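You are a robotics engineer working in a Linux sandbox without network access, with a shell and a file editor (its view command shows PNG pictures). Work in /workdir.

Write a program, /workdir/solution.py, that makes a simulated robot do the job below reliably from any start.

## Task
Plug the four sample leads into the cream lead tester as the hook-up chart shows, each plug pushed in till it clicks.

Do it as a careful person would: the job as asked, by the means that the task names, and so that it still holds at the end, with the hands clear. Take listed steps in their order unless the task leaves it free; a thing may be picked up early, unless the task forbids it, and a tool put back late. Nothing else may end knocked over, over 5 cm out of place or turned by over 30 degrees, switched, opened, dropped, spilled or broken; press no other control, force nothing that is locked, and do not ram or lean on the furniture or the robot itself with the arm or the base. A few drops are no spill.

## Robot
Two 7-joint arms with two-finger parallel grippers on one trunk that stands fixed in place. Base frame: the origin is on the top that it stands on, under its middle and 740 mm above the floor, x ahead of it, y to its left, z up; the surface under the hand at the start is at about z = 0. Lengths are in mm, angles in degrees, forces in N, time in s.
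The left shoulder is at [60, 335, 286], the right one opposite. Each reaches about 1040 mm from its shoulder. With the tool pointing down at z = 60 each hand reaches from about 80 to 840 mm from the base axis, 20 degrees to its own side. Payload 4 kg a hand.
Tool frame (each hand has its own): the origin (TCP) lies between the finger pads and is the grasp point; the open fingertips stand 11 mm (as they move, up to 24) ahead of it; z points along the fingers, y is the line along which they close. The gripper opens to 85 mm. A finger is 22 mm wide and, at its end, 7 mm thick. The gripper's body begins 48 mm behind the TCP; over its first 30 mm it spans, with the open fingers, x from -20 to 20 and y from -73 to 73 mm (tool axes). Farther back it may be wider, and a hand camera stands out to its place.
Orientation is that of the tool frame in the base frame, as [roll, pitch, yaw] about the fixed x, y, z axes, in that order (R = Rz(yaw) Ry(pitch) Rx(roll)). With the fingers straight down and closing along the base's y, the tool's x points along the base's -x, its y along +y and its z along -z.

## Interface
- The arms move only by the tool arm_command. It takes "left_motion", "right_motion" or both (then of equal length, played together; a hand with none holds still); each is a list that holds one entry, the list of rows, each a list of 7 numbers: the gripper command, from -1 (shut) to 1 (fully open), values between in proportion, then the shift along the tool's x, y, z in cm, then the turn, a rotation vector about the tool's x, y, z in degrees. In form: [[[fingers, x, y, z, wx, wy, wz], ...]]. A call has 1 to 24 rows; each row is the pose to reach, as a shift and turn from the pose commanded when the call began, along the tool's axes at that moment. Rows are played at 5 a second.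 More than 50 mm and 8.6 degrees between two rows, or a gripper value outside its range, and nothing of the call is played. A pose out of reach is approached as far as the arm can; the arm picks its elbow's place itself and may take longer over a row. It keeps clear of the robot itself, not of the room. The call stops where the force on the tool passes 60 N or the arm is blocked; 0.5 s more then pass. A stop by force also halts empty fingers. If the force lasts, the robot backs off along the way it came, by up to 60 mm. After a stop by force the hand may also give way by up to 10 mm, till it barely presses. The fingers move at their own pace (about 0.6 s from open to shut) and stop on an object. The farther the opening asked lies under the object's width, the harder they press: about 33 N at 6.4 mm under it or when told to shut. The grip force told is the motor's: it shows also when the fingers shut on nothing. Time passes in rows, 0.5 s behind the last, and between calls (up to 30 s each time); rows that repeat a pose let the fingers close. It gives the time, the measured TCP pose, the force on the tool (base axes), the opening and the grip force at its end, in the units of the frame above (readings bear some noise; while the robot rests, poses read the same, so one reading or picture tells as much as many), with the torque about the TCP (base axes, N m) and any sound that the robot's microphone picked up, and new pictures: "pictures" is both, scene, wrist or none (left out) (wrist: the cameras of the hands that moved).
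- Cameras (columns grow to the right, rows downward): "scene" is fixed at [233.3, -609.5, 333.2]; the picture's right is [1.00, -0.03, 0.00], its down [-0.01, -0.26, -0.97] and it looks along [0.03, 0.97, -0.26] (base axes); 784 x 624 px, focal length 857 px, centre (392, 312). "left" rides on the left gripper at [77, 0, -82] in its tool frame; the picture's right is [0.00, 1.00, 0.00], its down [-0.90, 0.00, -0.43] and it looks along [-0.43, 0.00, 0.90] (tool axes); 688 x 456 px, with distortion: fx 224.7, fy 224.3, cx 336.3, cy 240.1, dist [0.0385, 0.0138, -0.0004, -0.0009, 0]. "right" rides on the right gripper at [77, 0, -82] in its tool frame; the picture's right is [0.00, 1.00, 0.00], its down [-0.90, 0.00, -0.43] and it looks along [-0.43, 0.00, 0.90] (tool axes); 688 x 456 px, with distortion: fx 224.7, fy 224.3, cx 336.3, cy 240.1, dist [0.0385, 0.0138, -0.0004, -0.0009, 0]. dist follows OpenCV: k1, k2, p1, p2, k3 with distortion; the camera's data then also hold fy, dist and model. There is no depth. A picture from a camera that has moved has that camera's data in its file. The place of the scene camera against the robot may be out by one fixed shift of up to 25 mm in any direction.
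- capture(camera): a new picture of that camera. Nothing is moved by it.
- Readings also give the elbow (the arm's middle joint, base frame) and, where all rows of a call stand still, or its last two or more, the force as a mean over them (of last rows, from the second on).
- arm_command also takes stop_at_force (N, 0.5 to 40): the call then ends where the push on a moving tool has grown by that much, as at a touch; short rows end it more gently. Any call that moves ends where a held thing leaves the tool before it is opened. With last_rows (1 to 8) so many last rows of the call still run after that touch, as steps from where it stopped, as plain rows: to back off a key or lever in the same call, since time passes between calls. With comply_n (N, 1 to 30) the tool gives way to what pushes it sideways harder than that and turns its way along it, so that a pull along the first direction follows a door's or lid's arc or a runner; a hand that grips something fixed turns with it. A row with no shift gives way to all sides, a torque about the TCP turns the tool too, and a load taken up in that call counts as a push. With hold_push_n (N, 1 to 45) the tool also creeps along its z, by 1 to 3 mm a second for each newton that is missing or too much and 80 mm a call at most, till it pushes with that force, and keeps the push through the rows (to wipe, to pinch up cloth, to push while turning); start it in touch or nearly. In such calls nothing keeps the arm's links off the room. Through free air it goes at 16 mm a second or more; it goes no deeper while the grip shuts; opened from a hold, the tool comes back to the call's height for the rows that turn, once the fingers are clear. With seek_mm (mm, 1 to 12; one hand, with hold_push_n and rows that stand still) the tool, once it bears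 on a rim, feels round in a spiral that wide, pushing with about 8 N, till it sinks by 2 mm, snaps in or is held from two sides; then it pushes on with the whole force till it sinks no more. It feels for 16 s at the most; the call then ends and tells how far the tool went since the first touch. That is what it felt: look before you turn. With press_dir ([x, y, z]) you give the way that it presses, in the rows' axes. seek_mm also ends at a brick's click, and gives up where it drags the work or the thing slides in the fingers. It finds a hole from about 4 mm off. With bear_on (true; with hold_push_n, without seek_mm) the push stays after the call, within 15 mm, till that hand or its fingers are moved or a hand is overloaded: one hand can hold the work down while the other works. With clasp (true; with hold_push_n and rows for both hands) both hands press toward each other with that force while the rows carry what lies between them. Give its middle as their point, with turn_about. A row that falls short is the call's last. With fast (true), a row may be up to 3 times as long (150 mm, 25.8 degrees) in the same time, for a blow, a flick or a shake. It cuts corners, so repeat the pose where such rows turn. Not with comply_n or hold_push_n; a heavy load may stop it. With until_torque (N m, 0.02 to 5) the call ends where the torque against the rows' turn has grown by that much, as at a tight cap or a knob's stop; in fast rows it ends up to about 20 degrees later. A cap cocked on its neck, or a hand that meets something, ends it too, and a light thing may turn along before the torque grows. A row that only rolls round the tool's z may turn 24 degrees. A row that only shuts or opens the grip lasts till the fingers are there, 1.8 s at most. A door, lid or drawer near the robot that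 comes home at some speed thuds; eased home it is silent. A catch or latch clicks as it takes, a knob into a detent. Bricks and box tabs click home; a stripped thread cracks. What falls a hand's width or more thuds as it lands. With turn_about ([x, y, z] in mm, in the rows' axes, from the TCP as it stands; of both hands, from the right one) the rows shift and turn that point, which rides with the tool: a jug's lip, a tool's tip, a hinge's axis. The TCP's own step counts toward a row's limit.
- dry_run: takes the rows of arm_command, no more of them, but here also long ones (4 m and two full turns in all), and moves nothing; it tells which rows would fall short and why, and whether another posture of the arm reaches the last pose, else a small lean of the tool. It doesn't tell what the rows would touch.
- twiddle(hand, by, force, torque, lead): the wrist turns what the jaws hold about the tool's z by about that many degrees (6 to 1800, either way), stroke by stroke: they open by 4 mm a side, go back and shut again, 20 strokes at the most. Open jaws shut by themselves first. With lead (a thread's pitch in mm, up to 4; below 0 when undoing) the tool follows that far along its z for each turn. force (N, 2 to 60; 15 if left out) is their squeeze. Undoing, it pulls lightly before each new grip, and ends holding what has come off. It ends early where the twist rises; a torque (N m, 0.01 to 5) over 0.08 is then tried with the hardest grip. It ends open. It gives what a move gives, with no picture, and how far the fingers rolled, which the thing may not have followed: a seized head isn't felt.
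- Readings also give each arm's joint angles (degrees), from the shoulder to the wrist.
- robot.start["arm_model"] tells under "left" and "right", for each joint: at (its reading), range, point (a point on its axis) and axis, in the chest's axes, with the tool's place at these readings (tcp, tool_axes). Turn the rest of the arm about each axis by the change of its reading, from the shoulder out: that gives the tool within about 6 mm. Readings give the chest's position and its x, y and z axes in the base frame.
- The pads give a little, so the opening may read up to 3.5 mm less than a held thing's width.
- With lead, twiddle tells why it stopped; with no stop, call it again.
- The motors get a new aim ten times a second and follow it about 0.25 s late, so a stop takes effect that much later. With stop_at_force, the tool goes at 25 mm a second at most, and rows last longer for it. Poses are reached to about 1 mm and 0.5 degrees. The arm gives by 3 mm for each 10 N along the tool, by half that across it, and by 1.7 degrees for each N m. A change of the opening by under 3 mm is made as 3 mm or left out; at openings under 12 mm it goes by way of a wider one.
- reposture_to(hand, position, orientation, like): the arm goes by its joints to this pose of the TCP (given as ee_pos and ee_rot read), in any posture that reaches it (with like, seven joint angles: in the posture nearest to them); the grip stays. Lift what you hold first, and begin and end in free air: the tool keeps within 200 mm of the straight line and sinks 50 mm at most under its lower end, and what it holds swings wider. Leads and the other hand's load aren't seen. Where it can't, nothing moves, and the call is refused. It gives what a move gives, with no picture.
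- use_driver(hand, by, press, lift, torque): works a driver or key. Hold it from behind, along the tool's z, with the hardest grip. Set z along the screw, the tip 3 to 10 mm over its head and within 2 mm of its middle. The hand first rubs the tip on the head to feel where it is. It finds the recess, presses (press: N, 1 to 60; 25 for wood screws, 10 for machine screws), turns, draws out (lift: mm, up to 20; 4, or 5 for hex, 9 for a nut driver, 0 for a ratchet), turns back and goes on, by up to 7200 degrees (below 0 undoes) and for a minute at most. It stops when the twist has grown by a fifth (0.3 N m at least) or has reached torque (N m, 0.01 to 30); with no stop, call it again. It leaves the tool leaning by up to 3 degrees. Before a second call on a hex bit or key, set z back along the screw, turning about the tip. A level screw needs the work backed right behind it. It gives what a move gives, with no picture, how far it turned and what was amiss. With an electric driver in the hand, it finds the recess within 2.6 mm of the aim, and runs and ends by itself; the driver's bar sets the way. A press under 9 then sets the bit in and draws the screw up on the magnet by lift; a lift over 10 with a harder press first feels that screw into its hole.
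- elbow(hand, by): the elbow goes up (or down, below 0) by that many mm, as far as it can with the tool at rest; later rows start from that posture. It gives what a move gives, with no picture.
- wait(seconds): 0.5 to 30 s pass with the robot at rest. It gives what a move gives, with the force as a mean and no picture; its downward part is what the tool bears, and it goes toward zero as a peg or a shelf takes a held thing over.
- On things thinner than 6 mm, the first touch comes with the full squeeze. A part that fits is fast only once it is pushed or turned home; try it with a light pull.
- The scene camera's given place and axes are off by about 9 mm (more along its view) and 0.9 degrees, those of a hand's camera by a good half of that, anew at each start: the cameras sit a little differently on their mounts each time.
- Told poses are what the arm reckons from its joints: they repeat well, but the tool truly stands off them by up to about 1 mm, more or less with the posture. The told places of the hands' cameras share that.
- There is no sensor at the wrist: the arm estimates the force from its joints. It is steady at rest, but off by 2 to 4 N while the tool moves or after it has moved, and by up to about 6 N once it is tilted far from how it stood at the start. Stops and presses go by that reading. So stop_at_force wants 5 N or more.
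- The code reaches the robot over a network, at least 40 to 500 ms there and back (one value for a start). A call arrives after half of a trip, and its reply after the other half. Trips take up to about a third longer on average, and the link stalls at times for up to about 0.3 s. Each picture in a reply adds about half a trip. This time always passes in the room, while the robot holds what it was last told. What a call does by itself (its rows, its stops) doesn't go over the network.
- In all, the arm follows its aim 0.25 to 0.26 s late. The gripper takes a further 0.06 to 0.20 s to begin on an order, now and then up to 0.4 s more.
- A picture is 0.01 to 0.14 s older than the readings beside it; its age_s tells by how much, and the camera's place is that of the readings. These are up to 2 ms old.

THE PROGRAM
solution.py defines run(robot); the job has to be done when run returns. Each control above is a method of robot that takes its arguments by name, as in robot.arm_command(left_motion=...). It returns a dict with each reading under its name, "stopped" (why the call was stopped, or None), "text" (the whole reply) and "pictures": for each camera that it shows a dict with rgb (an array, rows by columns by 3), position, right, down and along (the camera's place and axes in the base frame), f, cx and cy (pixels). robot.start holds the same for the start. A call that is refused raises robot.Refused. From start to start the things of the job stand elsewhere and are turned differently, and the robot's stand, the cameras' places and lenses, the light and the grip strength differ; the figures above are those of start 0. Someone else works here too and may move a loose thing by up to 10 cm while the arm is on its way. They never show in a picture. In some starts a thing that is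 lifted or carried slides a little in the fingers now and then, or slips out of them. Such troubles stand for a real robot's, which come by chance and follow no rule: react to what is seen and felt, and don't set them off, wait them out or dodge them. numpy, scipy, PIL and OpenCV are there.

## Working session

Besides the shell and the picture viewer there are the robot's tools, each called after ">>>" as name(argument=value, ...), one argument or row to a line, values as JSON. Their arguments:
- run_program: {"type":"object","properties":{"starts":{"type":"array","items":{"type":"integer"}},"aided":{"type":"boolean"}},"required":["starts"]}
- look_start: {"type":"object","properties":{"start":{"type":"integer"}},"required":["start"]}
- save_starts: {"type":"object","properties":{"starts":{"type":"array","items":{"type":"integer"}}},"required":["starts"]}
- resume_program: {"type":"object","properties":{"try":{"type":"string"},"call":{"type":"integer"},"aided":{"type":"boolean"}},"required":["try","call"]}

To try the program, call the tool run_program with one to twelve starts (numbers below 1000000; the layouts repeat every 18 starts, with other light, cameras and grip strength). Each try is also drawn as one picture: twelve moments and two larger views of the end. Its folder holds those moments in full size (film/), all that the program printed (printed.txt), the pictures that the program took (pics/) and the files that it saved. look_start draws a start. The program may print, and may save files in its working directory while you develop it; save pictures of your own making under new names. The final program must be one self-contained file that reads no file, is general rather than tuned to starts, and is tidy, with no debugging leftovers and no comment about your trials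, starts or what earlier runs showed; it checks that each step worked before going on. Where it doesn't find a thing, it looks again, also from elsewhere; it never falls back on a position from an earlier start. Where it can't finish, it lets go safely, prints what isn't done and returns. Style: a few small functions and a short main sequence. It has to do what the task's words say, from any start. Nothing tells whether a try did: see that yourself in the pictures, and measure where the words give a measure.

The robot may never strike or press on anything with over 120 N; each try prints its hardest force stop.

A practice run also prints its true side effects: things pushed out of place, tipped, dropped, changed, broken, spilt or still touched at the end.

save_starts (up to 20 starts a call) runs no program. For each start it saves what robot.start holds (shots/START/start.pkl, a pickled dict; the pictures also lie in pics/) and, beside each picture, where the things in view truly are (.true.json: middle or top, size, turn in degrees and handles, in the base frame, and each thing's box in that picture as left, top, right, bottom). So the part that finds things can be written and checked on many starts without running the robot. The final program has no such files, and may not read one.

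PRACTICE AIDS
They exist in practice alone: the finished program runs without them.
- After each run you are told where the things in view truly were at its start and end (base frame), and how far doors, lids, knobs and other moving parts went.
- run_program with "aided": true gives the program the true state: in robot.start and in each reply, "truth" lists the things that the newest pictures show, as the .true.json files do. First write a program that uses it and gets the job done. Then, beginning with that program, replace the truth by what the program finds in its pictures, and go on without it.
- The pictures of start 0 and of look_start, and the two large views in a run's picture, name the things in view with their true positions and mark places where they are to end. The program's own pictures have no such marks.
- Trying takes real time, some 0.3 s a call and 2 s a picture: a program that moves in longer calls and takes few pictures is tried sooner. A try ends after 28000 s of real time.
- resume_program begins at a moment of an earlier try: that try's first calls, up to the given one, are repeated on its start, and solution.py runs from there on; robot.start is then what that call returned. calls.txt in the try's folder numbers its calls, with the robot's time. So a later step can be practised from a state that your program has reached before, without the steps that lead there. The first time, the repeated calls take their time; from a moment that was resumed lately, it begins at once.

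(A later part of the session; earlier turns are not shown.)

```bash
cd /workdir; sed -e 's/stopped in row \([0-9]*\) (\([a-z]*\) hand): the force on the tool changed[^)]*/touch r\1/' runs/010_start3/log.txt | cut -c1-230
```

```text
calib 12 left [470.7  16.1   0. ] -0.1 [ 1.  -0.1 -8.6  0.  -0.3 -0.2] [[471.0, 16.0, 40.0]]
calib 22 right [469.7  16.9   0. ] -0.1 [ 5.4  1.6  0.6  0.2 -0.1 -0.2] [[471.0, 16.0, 40.0]]
chart 23 {'red': ['2', 'C'], 'yellow': ['1', 'A'], 'black': ['4', 'B'], 'white': ['3', 'D']}
SURVEY 25 63.4 [424.8  16.8] -0.1 r(-46,207,12|98) r(-39,164,10|98) y(-56,-38,-4|98) w(-83,-144,-13|98) y(-59,5,-5|98) w(-73,-101,-14|98) b(-93,59,9|97) b(-90,91,5|97)
 move black [-92.5  59.2] -> B
  inspect p18 black 0.98 [331.4  75.9   6. ] [ 9.3 -0.   0. ] TRUE bla [333.0, 75.0, 6.0] yaw 10.0 tilt 90 [0.0, 12.0]
  grasp [-5.  -2.  19.7] [9.3 0.  0. ] 27 entry [ 0.   0.  12.7]
      # 30 arm_command 77.9 touch r13): the force on the tool changed by as much as was asked; the commanded pose now lies on the row's line, as far along as the tool got"]
PRINT the right hand did not get to its place (touch r13)
SURVEY 34 85.6 [424.9  16.7] -0.1 y(-59,5,-4|98) w(-82,-145,-14|98) w(-73,-101,-14|98) y(-56,-38,-4|98) r(-39,164,10|98) b(-90,91,4|97) r(-46,207,14|97) b(-92,59,10|97)
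 move black [-92.4  59. ] -> B
  inspect p23 black 0.98 [331.5  76.    6. ] [ 9.3 -0.  -0. ] TRUE bla [333.0, 75.0, 6.0] yaw 10.0 tilt 90 [0.0, 12.0]
  grasp [-5.  -2.  19.7] [ 9.3  0.  -0. ] 27 entry [ 0.   0.  12.7]
      # 39 arm_command 99.9 touch r12): the force on the tool changed by as much as was asked; the commanded pose now lies on the row's line, as far along as the tool got"]
PRINT the right hand did not get to its place (touch r12)
SURVEY 43 107.6 [424.8  16.7] -0.1 w(-83,-144,-13|99) y(-55,-39,-4|98) r(-39,164,10|98) r(-46,207,12|98) y(-59,5,-5|98) w(-73,-101,-14|98) b(-92,59,10|98) b(-90,91,4|97)
 move yellow [-59.1   4.7] -> 1
  inspect p28 yellow 0.99 [365.5  21.2   6. ] [-4.3  0.   0. ] TRUE yel [366.0, 21.0, 6.0] yaw -4.0 tilt 90 [0.0, 12.0]
  grasp [-5.   0.  19.7] [-4.3 -0.   0. ] 27 entry [ 0.   0.  12.7]
  held 53 [  4.8   0.  -20. ] 14.8 [41.9, 38.8, -5.1, 108.8, 5.8, 32.7, 133.7]
  in hand p31 true [  5.2  -0.1 -20. ] tilt 90 [39.0, 51.0] yaw 0 believed [  4.8   0.  -20. ] 14.8 force [-2.6 -0.5  0.4]
  aim [ 1.3 -0.2]
      # 64 arm_command 162.9 None ['heard: snap']
  push 1 True 65 0.5/2 2.5/5 5.7/7 8.0/10 8.0/-1 | yz [-1.1 -0.1] F [-0.1  2.2] helper [-10.4, -7.8, 39.9]
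  seated [-10.5  -0.5   0. ] yel [[471.0, 16.0, 40.0]]
SURVEY 74 183.5 [425.7  16. ] -0.2 r(-46,207,12|100) w(-83,-145,-13|99) r(-39,164,9|99) w(-74,-102,-13|99) b(-93,60,9|99) b(-90,91,4|99) y(-66,-12,-44|99)
 move yellow [-66.2 -12.3] -> A
  inspect p35 yellow 0.97 [358.4   6.    6. ] [-44.2   0.    0. ] TRUE yel [359.0, 4.0, 6.0] yaw -44.0 tilt 88 [0.0, 13.0]
  grasp [-5.  -0.  19.7] [-44.2  -0.    0. ] 27 entry [ 0.   0.  12.7]
  held 84 [  5.    0.  -19.7] 15.2 [49.1, 40.0, 0.5, 105.2, -0.5, 34.8, 87.5]
  in hand p38 true [  6.   -1.3 -19.8] tilt 88 [38.0, 52.0] yaw 0 believed [  5.    0.  -19.7] 14.8 force [-1.7 -0.2 -0.1]
  aim [-0.6  1.2]
      # 96 arm_command 237.5 None ['heard: snap']
  push A True 97 0.2/2 1.9/7 3.1/11 4.0/15 8.1/16 8.1/-0 | yz [-0.7  0.2] F [-0.4  2.4] helper [-5.7, 10.8, 41.2]
  seated [-10.   -1.2   1. ] yel [[471.0, 16.0, 40.0]]
SURVEY 106 260.9 [424.7  16.7] -0.1 r(-39,164,11|98) r(-46,207,12|98) w(-83,-144,-14|98) b(-90,91,4|97) b(-92,59,9|96) w(-73,-101,-14|96)
 move white [ -73.5 -101.1] -> 3
  inspect p42 white 0.97 [351.  -84.4   6. ] [-12.3   0.   -0. ] TRUE whi [351.0, -85.0, 6.0] yaw -12.0 tilt 90 [0.0, 12.0]
  grasp [-5.   0.  19.7] [-12.3  -0.   -0. ] 27 entry [ 0.   0.  12.7]
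  held 116 [  4.6   0.  -20. ] 14.8 [49.9, 45.1, -8.3, 93.8, 8.7, 41.8, 130.3]
  in hand p45 true [  5.4   0.8 -20.2] tilt 90 [39.0, 51.0] yaw 0 believed [  4.6   0.  -20. ] 14.8 force [1.7 0.1 2.3]
  aim [ 1.  -0.2]
      # 127 arm_command 319.1 None ['heard: snap']
  push 3 True 128 0.5/2 1.9/6 3.9/11 7.0/15 7.0/2 | yz [-0.9 -0. ] F [0.9 3.9] helper [-12.0, -7.8, 40.9]
  seated [-11.9  -0.6  -0. ] whi [[471.0, 16.0, 40.0]]
SURVEY 137 342.2 [425.6  16. ] -0.2 w(-92,-92,-62|100) r(-46,207,12|100) r(-39,164,9|99) b(-93,60,10|99) b(-90,91,5|93)
 move white [-92.1 -91.8] -> D
  inspect p49 white 0.97 [332.6 -73.3   6. ] [-62.  -0.  -0.] TRUE whi [333.0, -75.0, 6.0] yaw -62.0 tilt 90 [0.0, 12.0]
  grasp [-5.   0.  19.7] [-62.   0.  -0.] 27 entry [ 0.   0.  12.7]
  held 147 [  4.8   0.  -19.7] 14.8 [44.2, 34.5, 0.8, 119.8, -1.0, 25.7, 75.4]
  in hand p52 true [  5.8  -0.9 -19.9] tilt 90 [39.0, 51.0] yaw -1 believed [  4.8   0.  -19.7] 14.8 force [-1.5  0.9 -0.9]
  aim [-0.7  1. ]
      # 159 arm_command 395.9 None ['heard: snap']
  push D True 160 0.3/2 1.7/6 3.4/10 4.2/16 8.7/18 8.8/1 | yz [-0.7  0.4] F [0.2 1.5] helper [-8.0, 11.2, 40.3]
  seated [-9.5 -1.   0. ] whi [[471.0, 16.0, 40.0]]
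SURVEY 169 416.9 [424.9  16.8] -0.1 r(-46,207,12|98) r(-39,164,10|97) b(-90,91,4|97) b(-93,59,10|96)
 move red [-38.8 164.2] -> 2
  inspect p56 red 0.97 [386.2 179.7   6. ] [ 9.2 -0.   0. ] TRUE red [387.0, 179.0, 6.0] yaw 9.0 tilt 90 [0.0, 12.0]
  grasp [-5.  -2.  19.7] [9.2 0.  0. ] 27 entry [-0.  12.  12.7]
      # 177 arm_command 441.0 touch r14): the force on the tool changed by as much as was asked; the commanded pose now lies on the row's line, as far along as the tool got"]
PRINT the left hand did not get to its place (touch r14)
SURVEY 181 448.1 [425.8  16.1] -0.1 r(-46,207,11|100) b(-90,91,4|99) r(-39,164,9|99) b(-92,59,9|94)
 move black [-92.4  58.9] -> B
  inspect p61 black 0.96 [331.4  76.1   6. ] [ 9.2 -0.   0. ] TRUE bla [333.0, 75.0, 6.0] yaw 9.0 tilt 90 [0.0, 12.0]
  grasp [-8.  -0.  19.7] [9.2 0.  0. ] 22 entry [-12.    0.   12.7]
  held 191 [  8.    0.  -20.2] 14.8 [54.6, 42.4, -5.0, 99.8, 5.7, 37.9, 126.4]
  in hand p64 true [  9.1  -0.5 -20.4] tilt 90 [39.0, 51.0] yaw 0 believed [  8.    0.  -20.2] 14.8 force [-0.9 -0.6  0. ]
  aim [-0.6  0.7]
      # 203 arm_command 506.9 None ['heard: snap']
  push B True 204 1.1/2 2.7/5 4.3/10 8.7/11 8.7/1 | yz [-0.4  0.1] F [-0.6  2.5] helper [-8.1, 10.2, 43.1]
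  seated [-10.   -0.8  -0. ] bla [[471.0, 16.0, 40.0]]
SURVEY 216 545.4 [424.9  16.6] -0.1 r(-39,164,10|97) r(-46,208,11|97) b(-17,120,41|93)
 move black [-17.2 119.6] -> 4
  inspect p71 black 0.89 [406.9 135.3   6. ] [39.6 -0.   0. ] TRUE bla [408.0, 134.0, 6.0] yaw 39.0 tilt 90 [0.0, 12.0]
PRINT the black plug lies too near the tester
SURVEY 223 560.6 [424.9  16.8] -0.1 r(-39,164,11|98) r(-46,207,11|97) b(-17,119,38|90)
 move red [-38.7 163.9] -> 2
  inspect p76 red 0.97 [386.4 179.6   6. ] [ 9. -0.  0.] TRUE red [387.0, 179.0, 6.0] yaw 9.0 tilt 90 [0.0, 12.0]
  grasp [-5.  -2.  19.7] [9. 0. 0.] 27 entry [-0.  12.  12.7]
      # 231 arm_command 584.3 touch r14): the force on the tool changed by as much as was asked; the commanded pose now lies on the row's line, as far along as the tool got"]
PRINT the left hand did not get to its place (touch r14)
SURVEY 235 591.4 [425.6  15.9] -0.1 r(-39,164,10|99) r(-46,207,11|99) b(-17,119,38|92)
 move black [-16.8 118.9] -> 4
  inspect p81 black 0.89 [407.9 134.1   6. ] [39.6 -0.   0. ] TRUE bla [408.0, 134.0, 6.0] yaw 39.0 tilt 90 [0.0, 12.0]
PRINT the black plug lies too near the tester
SURVEY 242 608.5 [425.6  15.9] -0.1 r(-46,207,11|100) r(-39,164,10|99) b(-17,119,38|92)
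PRINT seated {'1': 'yellow', 'A': 'yellow', '3': 'white', 'D': 'white', 'B': 'black'}
```

```bash
cd /workdir && sed -e 's/stopped in row \([0-9]*\) (\([a-z]*\) hand): the force on the tool changed[^)]*/touch r\1/' runs/010_start4/log.txt | cut -c1-230
```

```text
calib 12 left [393.3 -19.1   0. ] -1.1 [ 0.8 -1.3  2.7  0.2 -0.  -0.4] [[393.0, -20.0, 40.0]]
calib 22 right [392.4 -21.    0. ] -1.2 [ 2.1 -2.5 10.4 -0.2  0.1 -0.1] [[393.0, -20.0, 40.0]]
chart 23 {'red': ['2', 'C'], 'yellow': ['1', 'A'], 'black': ['4', 'B'], 'white': ['3', 'D']}
SURVEY 25 65.8 [347.5 -20.2] -1.2 w(-71,-167,34|99) w(-97,-131,37|98) b(-86,46,-2|98) y(-55,-77,-8|98) r(-88,193,-4|98) y(-50,-33,-8|97) r(-91,149,-5|96) b(-86,91,-2|96)
 move black [-86.   46.4] -> B
  inspect p18 black 0.97 [261.3  28.4   8.4] [-0.9  4.3  5.3] TRUE bla [262.0, 29.0, 6.0] yaw -1.0 tilt 90 [0.0, 12.0]
  grasp [-5.  -0.  19.7] [-0.9 -4.3  5.3] 27 entry [ 0.   0.  13.9]
  held 32 [  4.7   0.  -19.2] 15.2 [35.3, 40.0, -29.5, 114.9, 25.6, 29.1, 97.9]
  in hand p21 true [  5.4  -0.1 -21.5] tilt 95 [35.0, 51.0] yaw 0 believed [  4.7   0.  -19.2] 15.2 force [ 0.9  0.5 -1.2]
  aim [ 0.3 -0.1]
  push B False 43 0.5/5 0.8/12 0.9/18 0.8/1 | yz [0.7 1.1] F [1.4 5. ] helper [-4.2, 8.4, 41.1]
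PRINT the black plug did not click into socket B
SURVEY 52 130.8 [347.5 -20.2] -1.3 w(-71,-166,34|99) w(-97,-131,36|98) y(-55,-78,-8|98) b(-81,80,49|98) r(-89,193,-4|97) b(-23,-55,-5|97) y(-49,-32,-8|97) r(-91,148,-5|97)
 move black [-22.8 -54.7] -> B
  inspect p24 black 0.97 [321.5 -74.7   8.5] [-3.5  4.   3.8] TRUE bla [323.0, -74.0, 6.0] yaw -4.0 tilt 90 [0.0, 12.0]
  grasp [-8.   0.  19.7] [-3.5 -4.   3.8] 22 entry [-48.   48.   13.4]
      # 58 arm_command 150.1 touch r3): the force on the tool changed by as much as was asked; the commanded pose now lies on the row's line, as far along as the tool got"]
PRINT the right hand did not get to its place (touch r3)
SURVEY 66 175.6 [348.1 -20.1] -1.1 y(-17,-27,-4|99) b(-23,-56,-5|99) w(-72,-166,34|99) b(-81,81,49|99) w(-97,-131,35|98) r(-89,193,-4|97) r(-91,148,-4|97) w(-17,-85,169|92)
 move yellow [-17.1 -27.5] -> A
  inspect p33 yellow 0.91 [327.3 -46.7   8.4] [-3.8  2.8  1.7] TRUE yel [328.0, -46.0, 6.0] yaw -4.0 tilt 90 [0.0, 12.0]
PRINT the yellow plug lies too near the tester
SURVEY 77 209.7 [348.  -20.1] -1.1 b(-23,-56,-5|100) w(-72,-166,35|99) b(-82,80,49|99) w(-98,-130,35|99) r(-88,192,-5|98) r(-91,148,-5|97) w(-16,-28,175|95) w(-17,-86,169|93)
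 move red [-90.9 147.9] -> 2
  inspect p42 red 0.98 [258.9 131.5   6. ] [-4.3 -0.  -0. ] TRUE red [259.0, 131.0, 6.0] yaw -4.0 tilt 90 [0.0, 12.0]
  grasp [-5.  -0.  19.7] [-4.3  0.  -0. ] 27 entry [ 0.   0.  12.7]
  held 87 [  4.7   0.  -19.4] 14.7 [42.4, 28.9, -3.8, 137.3, 8.4, 13.9, 130.6]
      # 92 arm_command 251.9 stopped in row 3 (right hand): the force on the tool passed its limit at 60 N (the readings are from after the stop); the commanded pose is now the measured one ['stops so far: 1, the hardest at 60 N',
      # 93 arm_command 253.3 None ['stops so far: 1, the hardest at 60 N']
      # 94 arm_command 255.0 None ['stops so far: 1, the hardest at 60 N']
      # 95 arm_command 258.1 None ['stops so far: 1, the hardest at 60 N']
      # 96 reposture_to 262.8 None ['stops so far: 1, the hardest at 60 N']
PRINT the helping hand does not bear on the tester
      # 97 arm_command 264.3 None ['stops so far: 1, the hardest at 60 N']
      # 98 arm_command 265.8 None ['stops so far: 1, the hardest at 60 N']
      # 99 arm_command 267.4 None ['stops so far: 1, the hardest at 60 N']
      # 100 arm_command 270.0 None ['stops so far: 1, the hardest at 60 N']
      # 101 arm_command 275.0 None ['stops so far: 1, the hardest at 60 N']
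      # 102 arm_command 280.3 None ['stops so far: 1, the hardest at 60 N']
      # 103 arm_command 284.1 None ['stops so far: 1, the hardest at 60 N']
      # 104 arm_command 287.3 None ['stops so far: 1, the hardest at 60 N']
SURVEY 104 287.3 [348.7 -18.5] -0.9 b(-23,-55,-7|100) w(-72,-166,34|100) r(-79,193,36|100) y(-19,-27,-6|100) r(-39,106,12|99) w(-98,-131,36|99) b(-81,81,53|94) y(-19,-84,-13|92)
 move yellow [-18.6 -26.7] -> 1
      # 105 arm_command 291.2 None ['stops so far: 1, the hardest at 60 N']
      # 106 arm_command 293.0 None ['stops so far: 1, the hardest at 60 N']
      # 107 arm_command 294.8 None ['stops so far: 1, the hardest at 60 N']
  inspect p51 yellow 0.91 [328.1 -45.3   6. ] [-4.3 -0.  -0. ] TRUE yel [328.0, -46.0, 6.0] yaw -4.0 tilt 90 [0.0, 12.0]
  grasp [-8.   2.  19.7] [-4.3  0.  -0. ] 27 entry [-36.   -0.   12.7]
      # 108 arm_command 296.6 None ['stops so far: 1, the hardest at 60 N']
      # 109 arm_command 302.1 touch r17): the force on the tool changed by as much as was asked; the commanded pose now lies on the row's line, as far along as the tool got"]
PRINT the left hand did not get to its place (touch r17)
      # 110 arm_command 303.4 None ['stops so far: 1, the hardest at 60 N']
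      # 111 arm_command 305.3 None ['stops so far: 1, the hardest at 60 N']
      # 112 arm_command 307.4 None ['stops so far: 1, the hardest at 60 N']
      # 113 arm_command 310.0 None ['stops so far: 1, the hardest at 60 N']
      # 114 arm_command 314.9 None ['stops so far: 1, the hardest at 60 N']
      # 115 arm_command 320.1 None ['stops so far: 1, the hardest at 60 N']
      # 116 arm_command 323.9 None ['stops so far: 1, the hardest at 60 N']
      # 117 arm_command 327.2 None ['stops so far: 1, the hardest at 60 N']
SURVEY 117 327.2 [348.8 -18.6] -0.9 y(-18,-27,-6|100) r(-79,193,35|100) w(-72,-166,34|99) w(-98,-131,37|99) r(-39,106,12|99) b(-21,-56,-8|99) b(-81,81,52|95) w(-19,-84,167|91) b(-114,-297,-180|55)
 move red [-38.7 105.8] -> 2
      # 118 arm_command 331.1 None ['stops so far: 1, the hardest at 60 N']
      # 119 arm_command 333.1 None ['stops so far: 1, the hardest at 60 N']
      # 120 arm_command 335.1 None ['stops so far: 1, the hardest at 60 N']
  inspect p60 red 0.98 [310.7  87.8   8.6] [11.3  9.6 -0.7] TRUE red [311.0, 87.0, 8.0] yaw 12.0 tilt 80 [-2.0, 17.0]
  grasp [-8.   0.  19.7] [11.3 -9.6 -0.7] 27 entry [ 0.   0.  13.3]
      # 121 arm_command 336.9 None ['stops so far: 1, the hardest at 60 N']
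      # 122 arm_command 341.1 None ['stops so far: 1, the hardest at 60 N']
      # 123 arm_command 342.7 None ['stops so far: 1, the hardest at 60 N']
      # 124 arm_command 344.7 None ['stops so far: 1, the hardest at 60 N']
  held 124 [  8.4   0.  -19.3] 15.2 [28.2, 35.4, -13.0, 119.6, -0.3, 31.2, 129.5]
      # 125 arm_command 349.6 None ['stops so far: 1, the hardest at 60 N']
      # 126 arm_command 351.2 None ['stops so far: 1, the hardest at 60 N']
      # 127 arm_command 356.6 None ['stops so far: 1, the hardest at 60 N']
      # 128 arm_command 359.3 None ['stops so far: 1, the hardest at 60 N']
      # 129 arm_command 360.9 None ['stops so far: 1, the hardest at 60 N']
      # 130 arm_command 362.2 None ['stops so far: 1, the hardest at 60 N']
  in hand p63 true [  8.9  -0.4 -20.6] tilt 90 [38.0, 50.0] yaw 1 believed [  8.4   0.  -19.3] 14.7 force [ 2.2 -2.9 -2.3]
  aim [0.7 0.4]
      # 131 arm_command 363.6 None ['stops so far: 1, the hardest at 60 N']
      # 132 arm_command 365.1 None ['stops so far: 1, the hardest at 60 N']
      # 133 arm_command 366.6 None ['stops so far: 1, the hardest at 60 N']
      # 134 arm_command 368.1 None ['stops so far: 1, the hardest at 60 N']
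      # 135 arm_command 369.6 None ['stops so far: 1, the hardest at 60 N']
      # 136 arm_command 371.1 None ['heard: snap', 'stops so far: 1, the hardest at 60 N']
      # 137 arm_command 372.3 None ['stops so far: 1, the hardest at 60 N']
  push 2 True 137 0.2/2 1.5/7 3.3/12 4.2/17 8.7/17 8.7/0 | yz [-1.1  0.9] F [-3.2  1. ] helper [-4.4, -10.7, 39.2]
      # 138 arm_command 373.8 None ['stops so far: 1, the hardest at 60 N']
      # 139 arm_command 375.4 None ['stops so far: 1, the hardest at 60 N']
      # 140 arm_command 378.5 None ['stops so far: 1, the hardest at 60 N']
      # 141 reposture_to 383.2 None ['stops so far: 1, the hardest at 60 N']
      # 142 arm_command 384.7 None ['stops so far: 1, the hardest at 60 N']
      # 143 arm_command 385.8 None ['stops so far: 1, the hardest at 60 N']
      # 144 arm_command 387.5 None ['stops so far: 1, the hardest at 60 N']
  seated [-11.2  -1.   -0. ] red [[394.0, -20.0, 40.0]]
      # 145 arm_command 389.2 None ['stops so far: 1, the hardest at 60 N']
      # 146 arm_command 391.8 None ['stops so far: 1, the hardest at 60 N']
      # 147 arm_command 396.8 None ['stops so far: 1, the hardest at 60 N']
      # 148 arm_command 402.1 None ['stops so far: 1, the hardest at 60 N']
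      # 149 arm_command 405.7 None ['stops so far: 1, the hardest at 60 N']
      # 150 arm_command 409.0 None ['stops so far: 1, the hardest at 60 N']
SURVEY 150 409.0 [348.7 -18.4] -0.9 w(-72,-166,34|100) r(-69,198,44|99) w(-97,-130,34|99) b(-81,81,49|97) b(-18,-56,-3|94) y(-19,-26,-2|93) y(-19,-84,-13|91)
 move red [-69.3 197.7] -> C
      # 151 arm_command 413.4 None ['stops so far: 1, the hardest at 60 N']
      # 152 reposture_to 415.8 None ['stops so far: 1, the hardest at 60 N']
      # 153 reposture_to 418.1 None ['stops so far: 1, the hardest at 60 N']
      # 154 arm_command 422.2 None ['stops so far: 1, the hardest at 60 N']
      # 155 arm_command 423.9 None ['stops so far: 1, the hardest at 60 N']
      # 156 arm_command 425.7 None ['stops so far: 1, the hardest at 60 N']
  inspect p71 red 0.98 [281.9 178.1   6. ] [42.3  0.   0. ] TRUE red [282.0, 179.0, 6.0] yaw 42.0 tilt 90 [0.0, 12.0]
  grasp [-5.   0.  19.7] [42.3 -0.   0. ] 27 entry [ 0.   0.  12.7]
      # 157 arm_command 427.9 None ['stops so far: 1, the hardest at 60 N']
      # 158 arm_command 432.2 None ['stops so far: 1, the hardest at 60 N']
      # 159 arm_command 433.6 None ['stops so far: 1, the hardest at 60 N']
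      # 160 arm_command 435.6 None ['stops so far: 1, the hardest at 60 N']
  held 160 [  5.    0.  -19.7] 14.7 [59.2, 50.2, -13.2, 82.8, 13.7, 48.6, 145.5]
      # 161 arm_command 441.6 None ['stops so far: 1, the hardest at 60 N']
      # 162 arm_command 447.8 None ['stops so far: 1, the hardest at 60 N']
      # 163 arm_command 453.9 None ['stops so far: 1, the hardest at 60 N']
      # 164 arm_command 455.3 None ['stops so far: 1, the hardest at 60 N']
      # 165 arm_command 461.0 None ['stops so far: 1, the hardest at 60 N']
      # 166 arm_command 463.6 None ['stops so far: 1, the hardest at 60 N']
      # 167 arm_command 465.3 None ['stops so far: 1, the hardest at 60 N']
      # 168 arm_command 466.6 None ['stops so far: 1, the hardest at 60 N']
  in hand p74 true [  6.1   0.3 -20. ] tilt 90 [39.0, 51.0] yaw 0 believed [  5.    0.  -19.7] 14.7 force [-0.4 -1.  -0.6]
      # 169 arm_command 468.2 None ['stops so far: 1, the hardest at 60 N']
      # 170 arm_command 469.9 None ['stops so far: 1, the hardest at 60 N']
      # 171 arm_command 473.0 None ['stops so far: 1, the hardest at 60 N']
      # 172 reposture_to 477.7 None ['stops so far: 1, the hardest at 60 N']
PRINT socket C does not show in front of the plug
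      # 173 arm_command 479.6 None ['stops so far: 1, the hardest at 60 N']
      # 174 arm_command 481.0 None ['stops so far: 1, the hardest at 60 N']
      # 175 arm_command 482.7 None ['stops so far: 1, the hardest at 60 N']
      # 176 arm_command 485.3 None ['stops so far: 1, the hardest at 60 N']
      # 177 arm_command 491.6 None ['stops so far: 1, the hardest at 60 N']
      # 178 arm_command 497.0 None ['stops so far: 1, the hardest at 60 N']
      # 179 arm_command 500.6 None ['stops so far: 1, the hardest at 60 N']
      # 180 arm_command 503.9 None ['stops so far: 1, the hardest at 60 N']
SURVEY 180 503.9 [348.1 -20.7] -1.1 y(-18,-27,-4|100) w(-72,-167,35|99) w(-98,-130,36|99) b(-82,80,50|98) b(-17,-57,-5|97) r(-43,-80,-43|81) w(-19,-81,-10|70)
      # 181 arm_command 508.1 None ['stops so far: 1, the hardest at 60 N']
      # 182 reposture_to 510.5 None ['stops so far: 1, the hardest at 60 N']
PRINT seated {'2': 'red'}
```

```bash
cd /workdir && ls && wc -l src/*.py dev/*.py && cat src/10_head.py src/20_tester.py
```

```text
dev
pics
runs
shots
solution.py
src
src_old
start0
v
  157 src/10_head.py
  161 src/20_tester.py
  160 src/30_plugs.py
  110 src/40_hand.py
  134 src/45_plan.py
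  209 src/50_steps.py
   43 dev/base.py
   15 dev/cam.py
    9 dev/draw.py
   22 dev/e1.py
   33 dev/e2.py
   29 dev/e3.py
   38 dev/e4.py
   46 dev/e5.py
    7 dev/lay.py
   20 dev/log.py
   14 dev/m.py
   10 dev/mont.py
   15 dev/off.py
   12 dev/t1.py
   28 dev/t2.py
   25 dev/t3.py
   17 dev/t4.py
   11 dev/t5.py
   14 dev/t6.py
   21 dev/t7.py
   21 dev/t8.py
   81 dev/wrap.py
 1462 total
"""Plug four leads into the lead tester as its hook-up chart shows.

Lengths are in mm, angles in degrees. The tester's frame has its origin on the bench under the
middle of the socket face, x into the tester and y toward socket 1. A plug's frame has its origin
in the middle of the plug's body, x toward the nose and y across the wide side.
"""
import itertools
from collections import Counter
from contextlib import contextmanager
from dataclasses import dataclass
from functools import cached_property

import cv2
import numpy as np
from scipy.optimize import least_squares, linear_sum_assignment
from scipy.spatial.transform import Rotation

TESTER_SIZE = (90.0, 330.0, 80.0)
SOCKET_Y = dict(zip("1234ABCD", (141.0, 105.0, 69.0, 33.0, -33.0, -69.0, -105.0, -141.0)))
SOCKET_Z = 45.0
STRIP_YS = np.arange(-156, 156.1, 0.5)
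COLOURS = ("red", "yellow", "black", "white")
BODY = np.array([[-10.0, -7.5, -6.0], [10.0, 7.5, 6.0]])  # opposite corners, in the plug's frame
NOSE = np.array([[10.0, -5.5, -4.0], [18.5, 5.5, 4.0]])
BOOT = np.array([[-21.0, -3.5, -3.5], [-10.0, 3.5, 3.5]])
UP = np.array([0.0, 0.0, 1.0])


class Trouble(Exception):
    """A step did not work."""


# ---------------------------------------------------------------- geometry

def turn(axes, *angles):
    return Rotation.from_euler(axes, angles if len(angles) > 1 else angles[0], degrees=True).as_matrix()


def wrap(angle):
    return (angle + 180.0) % 360.0 - 180.0


def heading(vector):
    return np.degrees(np.arctan2(vector[1], vector[0]))


def ramp(values, zero, one):
    return np.clip((values - zero) / (one - zero), 0, 1).astype(np.float32)


def corners(box):
    return np.array(list(itertools.product(*np.transpose(box))))


def grid(origin, across, down, columns, rows):
    """The points origin + column * across + row * down, as an array of rows by columns by 3."""
    return (np.asarray(origin, float) + np.multiply.outer(columns, np.asarray(across, float))[None]
            + np.multiply.outer(rows, np.asarray(down, float))[:, None])


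@dataclass
class Pose:
    at: np.ndarray
    axes: np.ndarray

    @property
    def yaw(self):
        return heading(self.axes[:, 0])

    @property
    def angles(self):
        """Yaw, pitch and roll."""
        return Rotation.from_matrix(self.axes).as_euler("ZYX", degrees=True)

    def out(self, points):
        """From this frame to the base frame."""
        return np.asarray(points, float) @ self.axes.T + self.at

    def into(self, points):
        """From the base frame to this frame."""
        return (np.asarray(points, float) - self.at) @ self.axes

    def nudged(self, step):
        """This pose after a shift step[:3] and a turn step[3:], both in its own axes."""
        return Pose(self.out(step[:3]), self.axes @ Rotation.from_rotvec(step[3:], degrees=True).as_matrix())


def flat_pose(x, y, yaw, z=0.0):
    return Pose(np.array([x, y, z], float), turn("z", yaw))


class View:
    """A hand camera's picture; mount is the correction to the camera's told pose."""

    def __init__(self, picture, mount=np.zeros(6)):
        self.picture, self.mount = picture, mount
        self.rgb = picture["rgb"].astype(np.float32)
        axes = np.array([picture["right"], picture["down"], picture["along"]], float).T
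        self.told = Pose(np.array(picture["position"], float), Rotation.from_matrix(axes).as_matrix())
        self.pose = self.told.nudged(mount)
        self.focal = np.array([picture["f"], picture.get("fy", picture["f"])])
        self.centre = np.array([picture["cx"], picture["cy"]])
        self.dist = np.array(picture.get("dist", np.zeros(5)), float)

    def project(self, points, pose=None):
        local = (pose or self.pose).into(points)
        x, y = np.moveaxis(local[..., :2] / np.maximum(local[..., 2:], 1.0), -1, 0).clip(-2.5, 2.5)
        k1, k2, p1, p2, k3 = self.dist
        r2 = x * x + y * y
        radial = 1 + r2 * (k1 + r2 * (k2 + r2 * k3))
        bent = np.stack([x * radial + 2 * p1 * x * y + p2 * (r2 + 2 * x * x),
                         y * radial + 2 * p2 * x * y + p1 * (r2 + 2 * y * y)], -1)
        return bent * self.focal + self.centre

    def sample(self, image, points, outside=0.0):
        """The image's values where a 2-D array of points shows in it."""
        pixels = self.project(points).astype(np.float32)
        return cv2.remap(image, pixels, None, cv2.INTER_LINEAR, borderValue=(outside,) * 3)

    def silhouette(self, pose, boxes):
        """The pixels that boxes in the given frame cover."""
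        mask = np.zeros(self.rgb.shape[:2], np.uint8)
        for box in boxes:
            pixels = np.round(self.project(pose.out(corners(box))) * 16).astype(np.int32)
            cv2.fillConvexPoly(mask, cv2.convexHull(pixels), 1, shift=4)
        return mask

    @cached_property
    def shades(self):
        """How much each pixel looks like each lead's colour, like the blue bench, and like it alone (0 to 1)."""
        red, green, blue = np.moveaxis(cv2.GaussianBlur(self.rgb, (0, 0), 0.6) + 1, -1, 0)
        bluish = (blue > 1.3 * red) & (blue > 70)
        if not bluish.any():
            raise Trouble("the bench is not in view")
        level, tint = np.median(green[bluish]), np.median((red / blue)[bluish])
        grey = ramp(red / blue, tint + 0.04, 0.96)
        warm = ramp(blue / red, 0.8, 0.6)
        bright = ramp(green / level, 0.55, 0.8)
        reddish = ramp(green / red, 0.68, 0.52)
        bench = (1 - grey) * ramp(blue / green, 0.95, 1.08) * ramp(green / level, 0.2, 0.35)
        nearby = cv2.medianBlur(np.uint8(200 * np.clip(red / blue, tint - 0.08, tint + 0.08)), 41) / 200
        return {"white": grey * bright * (1 - warm), "black": ramp(red / blue, 0.6, 0.8) * (1 - bright) * (1 - warm),
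                "red": warm * reddish, "yellow": warm * (1 - reddish),
                "bench": bench, "bare": bench * ramp(red / blue - nearby, 0.16, 0.06)}


def best_match(image, template):
    """The best normalised correlation, and its offset (column, row) from the image's middle."""
    scores = cv2.matchTemplate(image.astype(np.float32), template.astype(np.float32), cv2.TM_CCOEFF_NORMED)
    row, column = np.unravel_index(scores.argmax(), scores.shape)
    if not (0 < row < scores.shape[0] - 1 and 0 < column < scores.shape[1] - 1):
        return 0.0, np.zeros(2)
    lines = scores[row, column - 1:column + 2], scores[row - 1:row + 2, column]
    fine = [0.5 * (a - c) / min(a - 2 * b + c, -1e-9) for a, b, c in lines]
    return scores[row, column], np.array([column, row]) + fine - (np.array(scores.shape[::-1]) - 1) / 2


# ---------------------------------------------------------------- the tester

def socket_point(tester, name):
    return tester.out([0.0, SOCKET_Y[name], SOCKET_Z])


@dataclass
class Marks:
    """A picture of a strip along the tester that has one mark for each socket."""
    middle: np.ndarray
    upward: np.ndarray
    half_height: float
    reach: float  # how far from its expected place a mark is looked for
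    strip: np.ndarray = None

    def seen(self, view, tester, half_width, y=0.0, up=0.0, margin=0.0):
        """A stretch of the strip as seen from straight ahead, in the red channel."""
        steps = lambda half: np.arange(-half - margin, half + margin + 0.1, 0.5)
        points = grid(self.middle, [0, 1, 0], self.upward, y + steps(half_width), up + steps(self.half_height))
        return view.sample(view.rgb[..., 0], tester.out(points))

    def of(self, name):
        return self.strip[:, abs(STRIP_YS - SOCKET_Y[name]) <= 13]

    def point(self, name):
        return self.middle + [0, SOCKET_Y[name], 0]


def socket_frames():
    """The light frames round the empty sockets."""
    y = np.abs(STRIP_YS[:, None] - list(SOCKET_Y.values())).min(1)[None]
    z = np.abs(np.arange(-11, 11.1, 0.5))[:, None]
    inside = lambda half_y, half_z: np.clip(0.5 - np.maximum(y - half_y, z - half_z), 0, 1)
    return Marks(SOCKET_Z * UP, UP, 11, 6, inside(10.0, 8.5) - inside(6.5, 5.0))


def top_labels(view, tester):
    """The sockets' labels on the tester's top, which no plug will hide."""
    labels = Marks(np.array([16.0, 0.0, TESTER_SIZE[2]]), np.array([1.0, 0.0, 0.0]), 12, 12)
    labels.strip = labels.seen(view, tester, STRIP_YS[-1])
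    return labels


def find_tester(view):
    """A rough pose of the tester from its cream top, with its dark face in front and bench at the ends, or None."""
    depth, width, height = TESTER_SIZE
    step = 3.0
    xs, ys = np.arange(150, 650, step), np.arange(-480, 480, step)
    plane = grid(UP * height, [0, 1, 0], [1, 0, 0], ys, xs)
    red, _, blue = np.moveaxis(view.sample(view.rgb, plane), -1, 0)
    cream = (red > 0.75 * blue) * ramp(red / np.percentile(red, 97), 0.3, 0.7)
    bench = view.sample(view.shades["bench"], plane)
    offsets = grid([0, 0, 0], [0, 1, 0], [1, 0, 0], np.arange(-70, 71) * step, np.arange(-50, 51) * step)
    mean = lambda image, part: cv2.filter2D(image, -1, part / part.sum(), borderType=cv2.BORDER_CONSTANT)
    found = []
    for yaw in np.arange(-24.0, 25.0, 2.0):
        x, y, _ = np.moveaxis(offsets @ turn("z", yaw), -1, 0)
        across, along = (x > 0) & (x < depth), abs(y) < width / 2
        score = (mean(cream, across & along) - mean(cream, (x > -12) & (x <= 0) & along)
                 + mean(bench, across & ~along & (abs(y) < width / 2 + 15)))
        row, column = np.unravel_index(score.argmax(), score.shape)
        found.append((score.max(), xs[row], ys[column], yaw))
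    score, *place = max(found)
    return flat_pose(*place) if score > 1.2 else None


def spot_marks(view, tester, marks, slide):
    """The pixel of each mark that shows, after sliding the whole strip by up to slide to its best place."""
    shift = np.zeros(2)
    if slide:
        score, offset = best_match(marks.seen(view, tester, STRIP_YS[-1], margin=slide), marks.strip)
        shift = 0.5 * offset * (score > 0.25)
    spots = {}
    for name, y in SOCKET_Y.items():
        score, offset = best_match(marks.seen(view, tester, 13, y + shift[0], shift[1], marks.reach), marks.of(name))
        if score > 0.74:
            dy, up = shift + 0.5 * offset
            spots[name] = view.project(tester.out(marks.point(name) + [0, dy, 0] + up * marks.upward))
    return spots


def fit_tester(views, tester, marks, calibrate=False):
    """The tester's pose from its marks, and the camera's mount, which is fitted too with calibrate."""
    mount = views[0].mount
    for slide in (24, 12, 0) if calibrate else (0, 0):
        spots = [spot_marks(view, tester, marks, slide) for view in views]
        if sum(map(len, spots)) < 3 * len(views):
            raise Trouble("too few sockets are in view")

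        def misses(values):
            pose, errors = flat_pose(*values[:3]), []
            for view, seen in zip(views, spots):
                camera = view.told.nudged(values[3:]) if calibrate else view.pose
                errors += [view.project(pose.out(marks.point(name)), camera) - pixel for name, pixel in seen.items()]
            return np.concatenate([np.ravel(errors), values[3:] / [16, 16, 16, 2, 2, 2] if calibrate else []])

        fit = least_squares(misses, [*tester.at[:2], tester.yaw, *(mount if calibrate else [])], loss="soft_l1")
        tester = flat_pose(*fit.x[:3])
        if calibrate:
            mount = fit.x[3:]
            views = [View(view.picture, mount) for view in views]
    if np.median(np.abs(fit.fun)) > 1.0:
        raise Trouble("the sockets do not fit the tester's shape")
    return tester, mount


# ---------------------------------------------------------------- the chart

def glyph(ink):
    """The largest mark near the middle of a patch, cut out and brought to a standard size."""
    ink = cv2.normalize(ink.astype(np.float32), None, 0, 1, cv2.NORM_MINMAX)
    _, _, stats, middles = cv2.connectedComponentsWithStats((ink > 0.55).astype(np.uint8))
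    off_middle = np.linalg.norm(middles / ink.shape[::-1] - 0.5, axis=1)
    x, y, width, height, _ = stats[1 + (stats[:, 4] * np.exp(-20 * off_middle ** 2))[1:].argmax()]
    cut = cv2.GaussianBlur(cv2.resize(ink[y:y + height, x:x + width], (16, 20)), (0, 0), 0.8).ravel()
    return (cut - cut.mean()) / (np.linalg.norm(cut - cut.mean()) + 1e-9)


def bar_ends(mask):
    """The left and right end of each long, thin and about level patch in a mask."""
    count, patches, stats, _ = cv2.connectedComponentsWithStats(mask.astype(np.uint8))
    ends = []
    for index in range(1, count):
        left, _, length, height, area = stats[index]
        if 100 < length < 280 and height < 0.3 * length and 0.025 < area / length ** 2 < 0.09:
            rows, columns = np.nonzero(patches == index)
            line = np.polyfit(columns, rows, 1)
            ends.append(np.array([[x, np.polyval(line, x)] for x in (left, left + length)]))
    return ends


def read_chart(view, tester, labels):
    """The two sockets of each lead, as the chart names them left and right of the lead's bar."""
    plane = grid(tester.out([235, 0, 190]), -tester.axes[:, 1], tester.axes @ [-0.3, 0, -0.95],
                 np.arange(-420, 420), np.arange(-170, 170))
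    red, green, blue = np.moveaxis(view.sample(view.rgb, plane) + 1, -1, 0)
    paper = cv2.morphologyEx(green, cv2.MORPH_CLOSE, np.ones((25, 25), np.uint8))
    masks = {"red": (green < 0.6 * red) & (blue < 0.7 * red), "yellow": (green > 0.7 * red) & (blue < 0.6 * green),
             "black": (red < 0.5 * paper) & (green < 0.5 * paper) & (paper > 80)}
    bars = {colour: bar_ends(cv2.morphologyEx(mask.astype(np.uint8), cv2.MORPH_OPEN, np.ones((3, 9), np.uint8)))
            for colour, mask in masks.items()}
    if not bars["red"]:
        raise Trouble("the chart is not in view")
    chart = {colour: [] for colour in COLOURS}
    for names, along in (("1234", -0.26), ("ABCD", 1.25)):
        scores = np.zeros((4, 4))  # the white lead gets the socket that is left over
        for colour, found in bars.items():
            beside = [ends for ends in found if (np.abs(ends - bars["red"][0]) < [25, 130]).all()]
            if len(beside) != 1:
                raise Trouble(f"the chart's {colour} bar is not clear")
            left, right = beside[0]
            size = int(0.09 * (right - left)[0]) * 2
            ink = -cv2.getRectSubPix(green, (size, size), tuple(left + along * (right - left)))
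            scores[COLOURS.index(colour)] = [glyph(ink) @ glyph(-labels.of(name)[::-1, ::-1]) for name in names]
        for row, column in zip(*linear_sum_assignment(-scores)):
            if COLOURS[row] in bars and scores[row, column] < max(0.6, scores[row].max()):
                raise Trouble("the chart's writing is not clear")
            chart[COLOURS[row]].append(names[column])
    return chart
```

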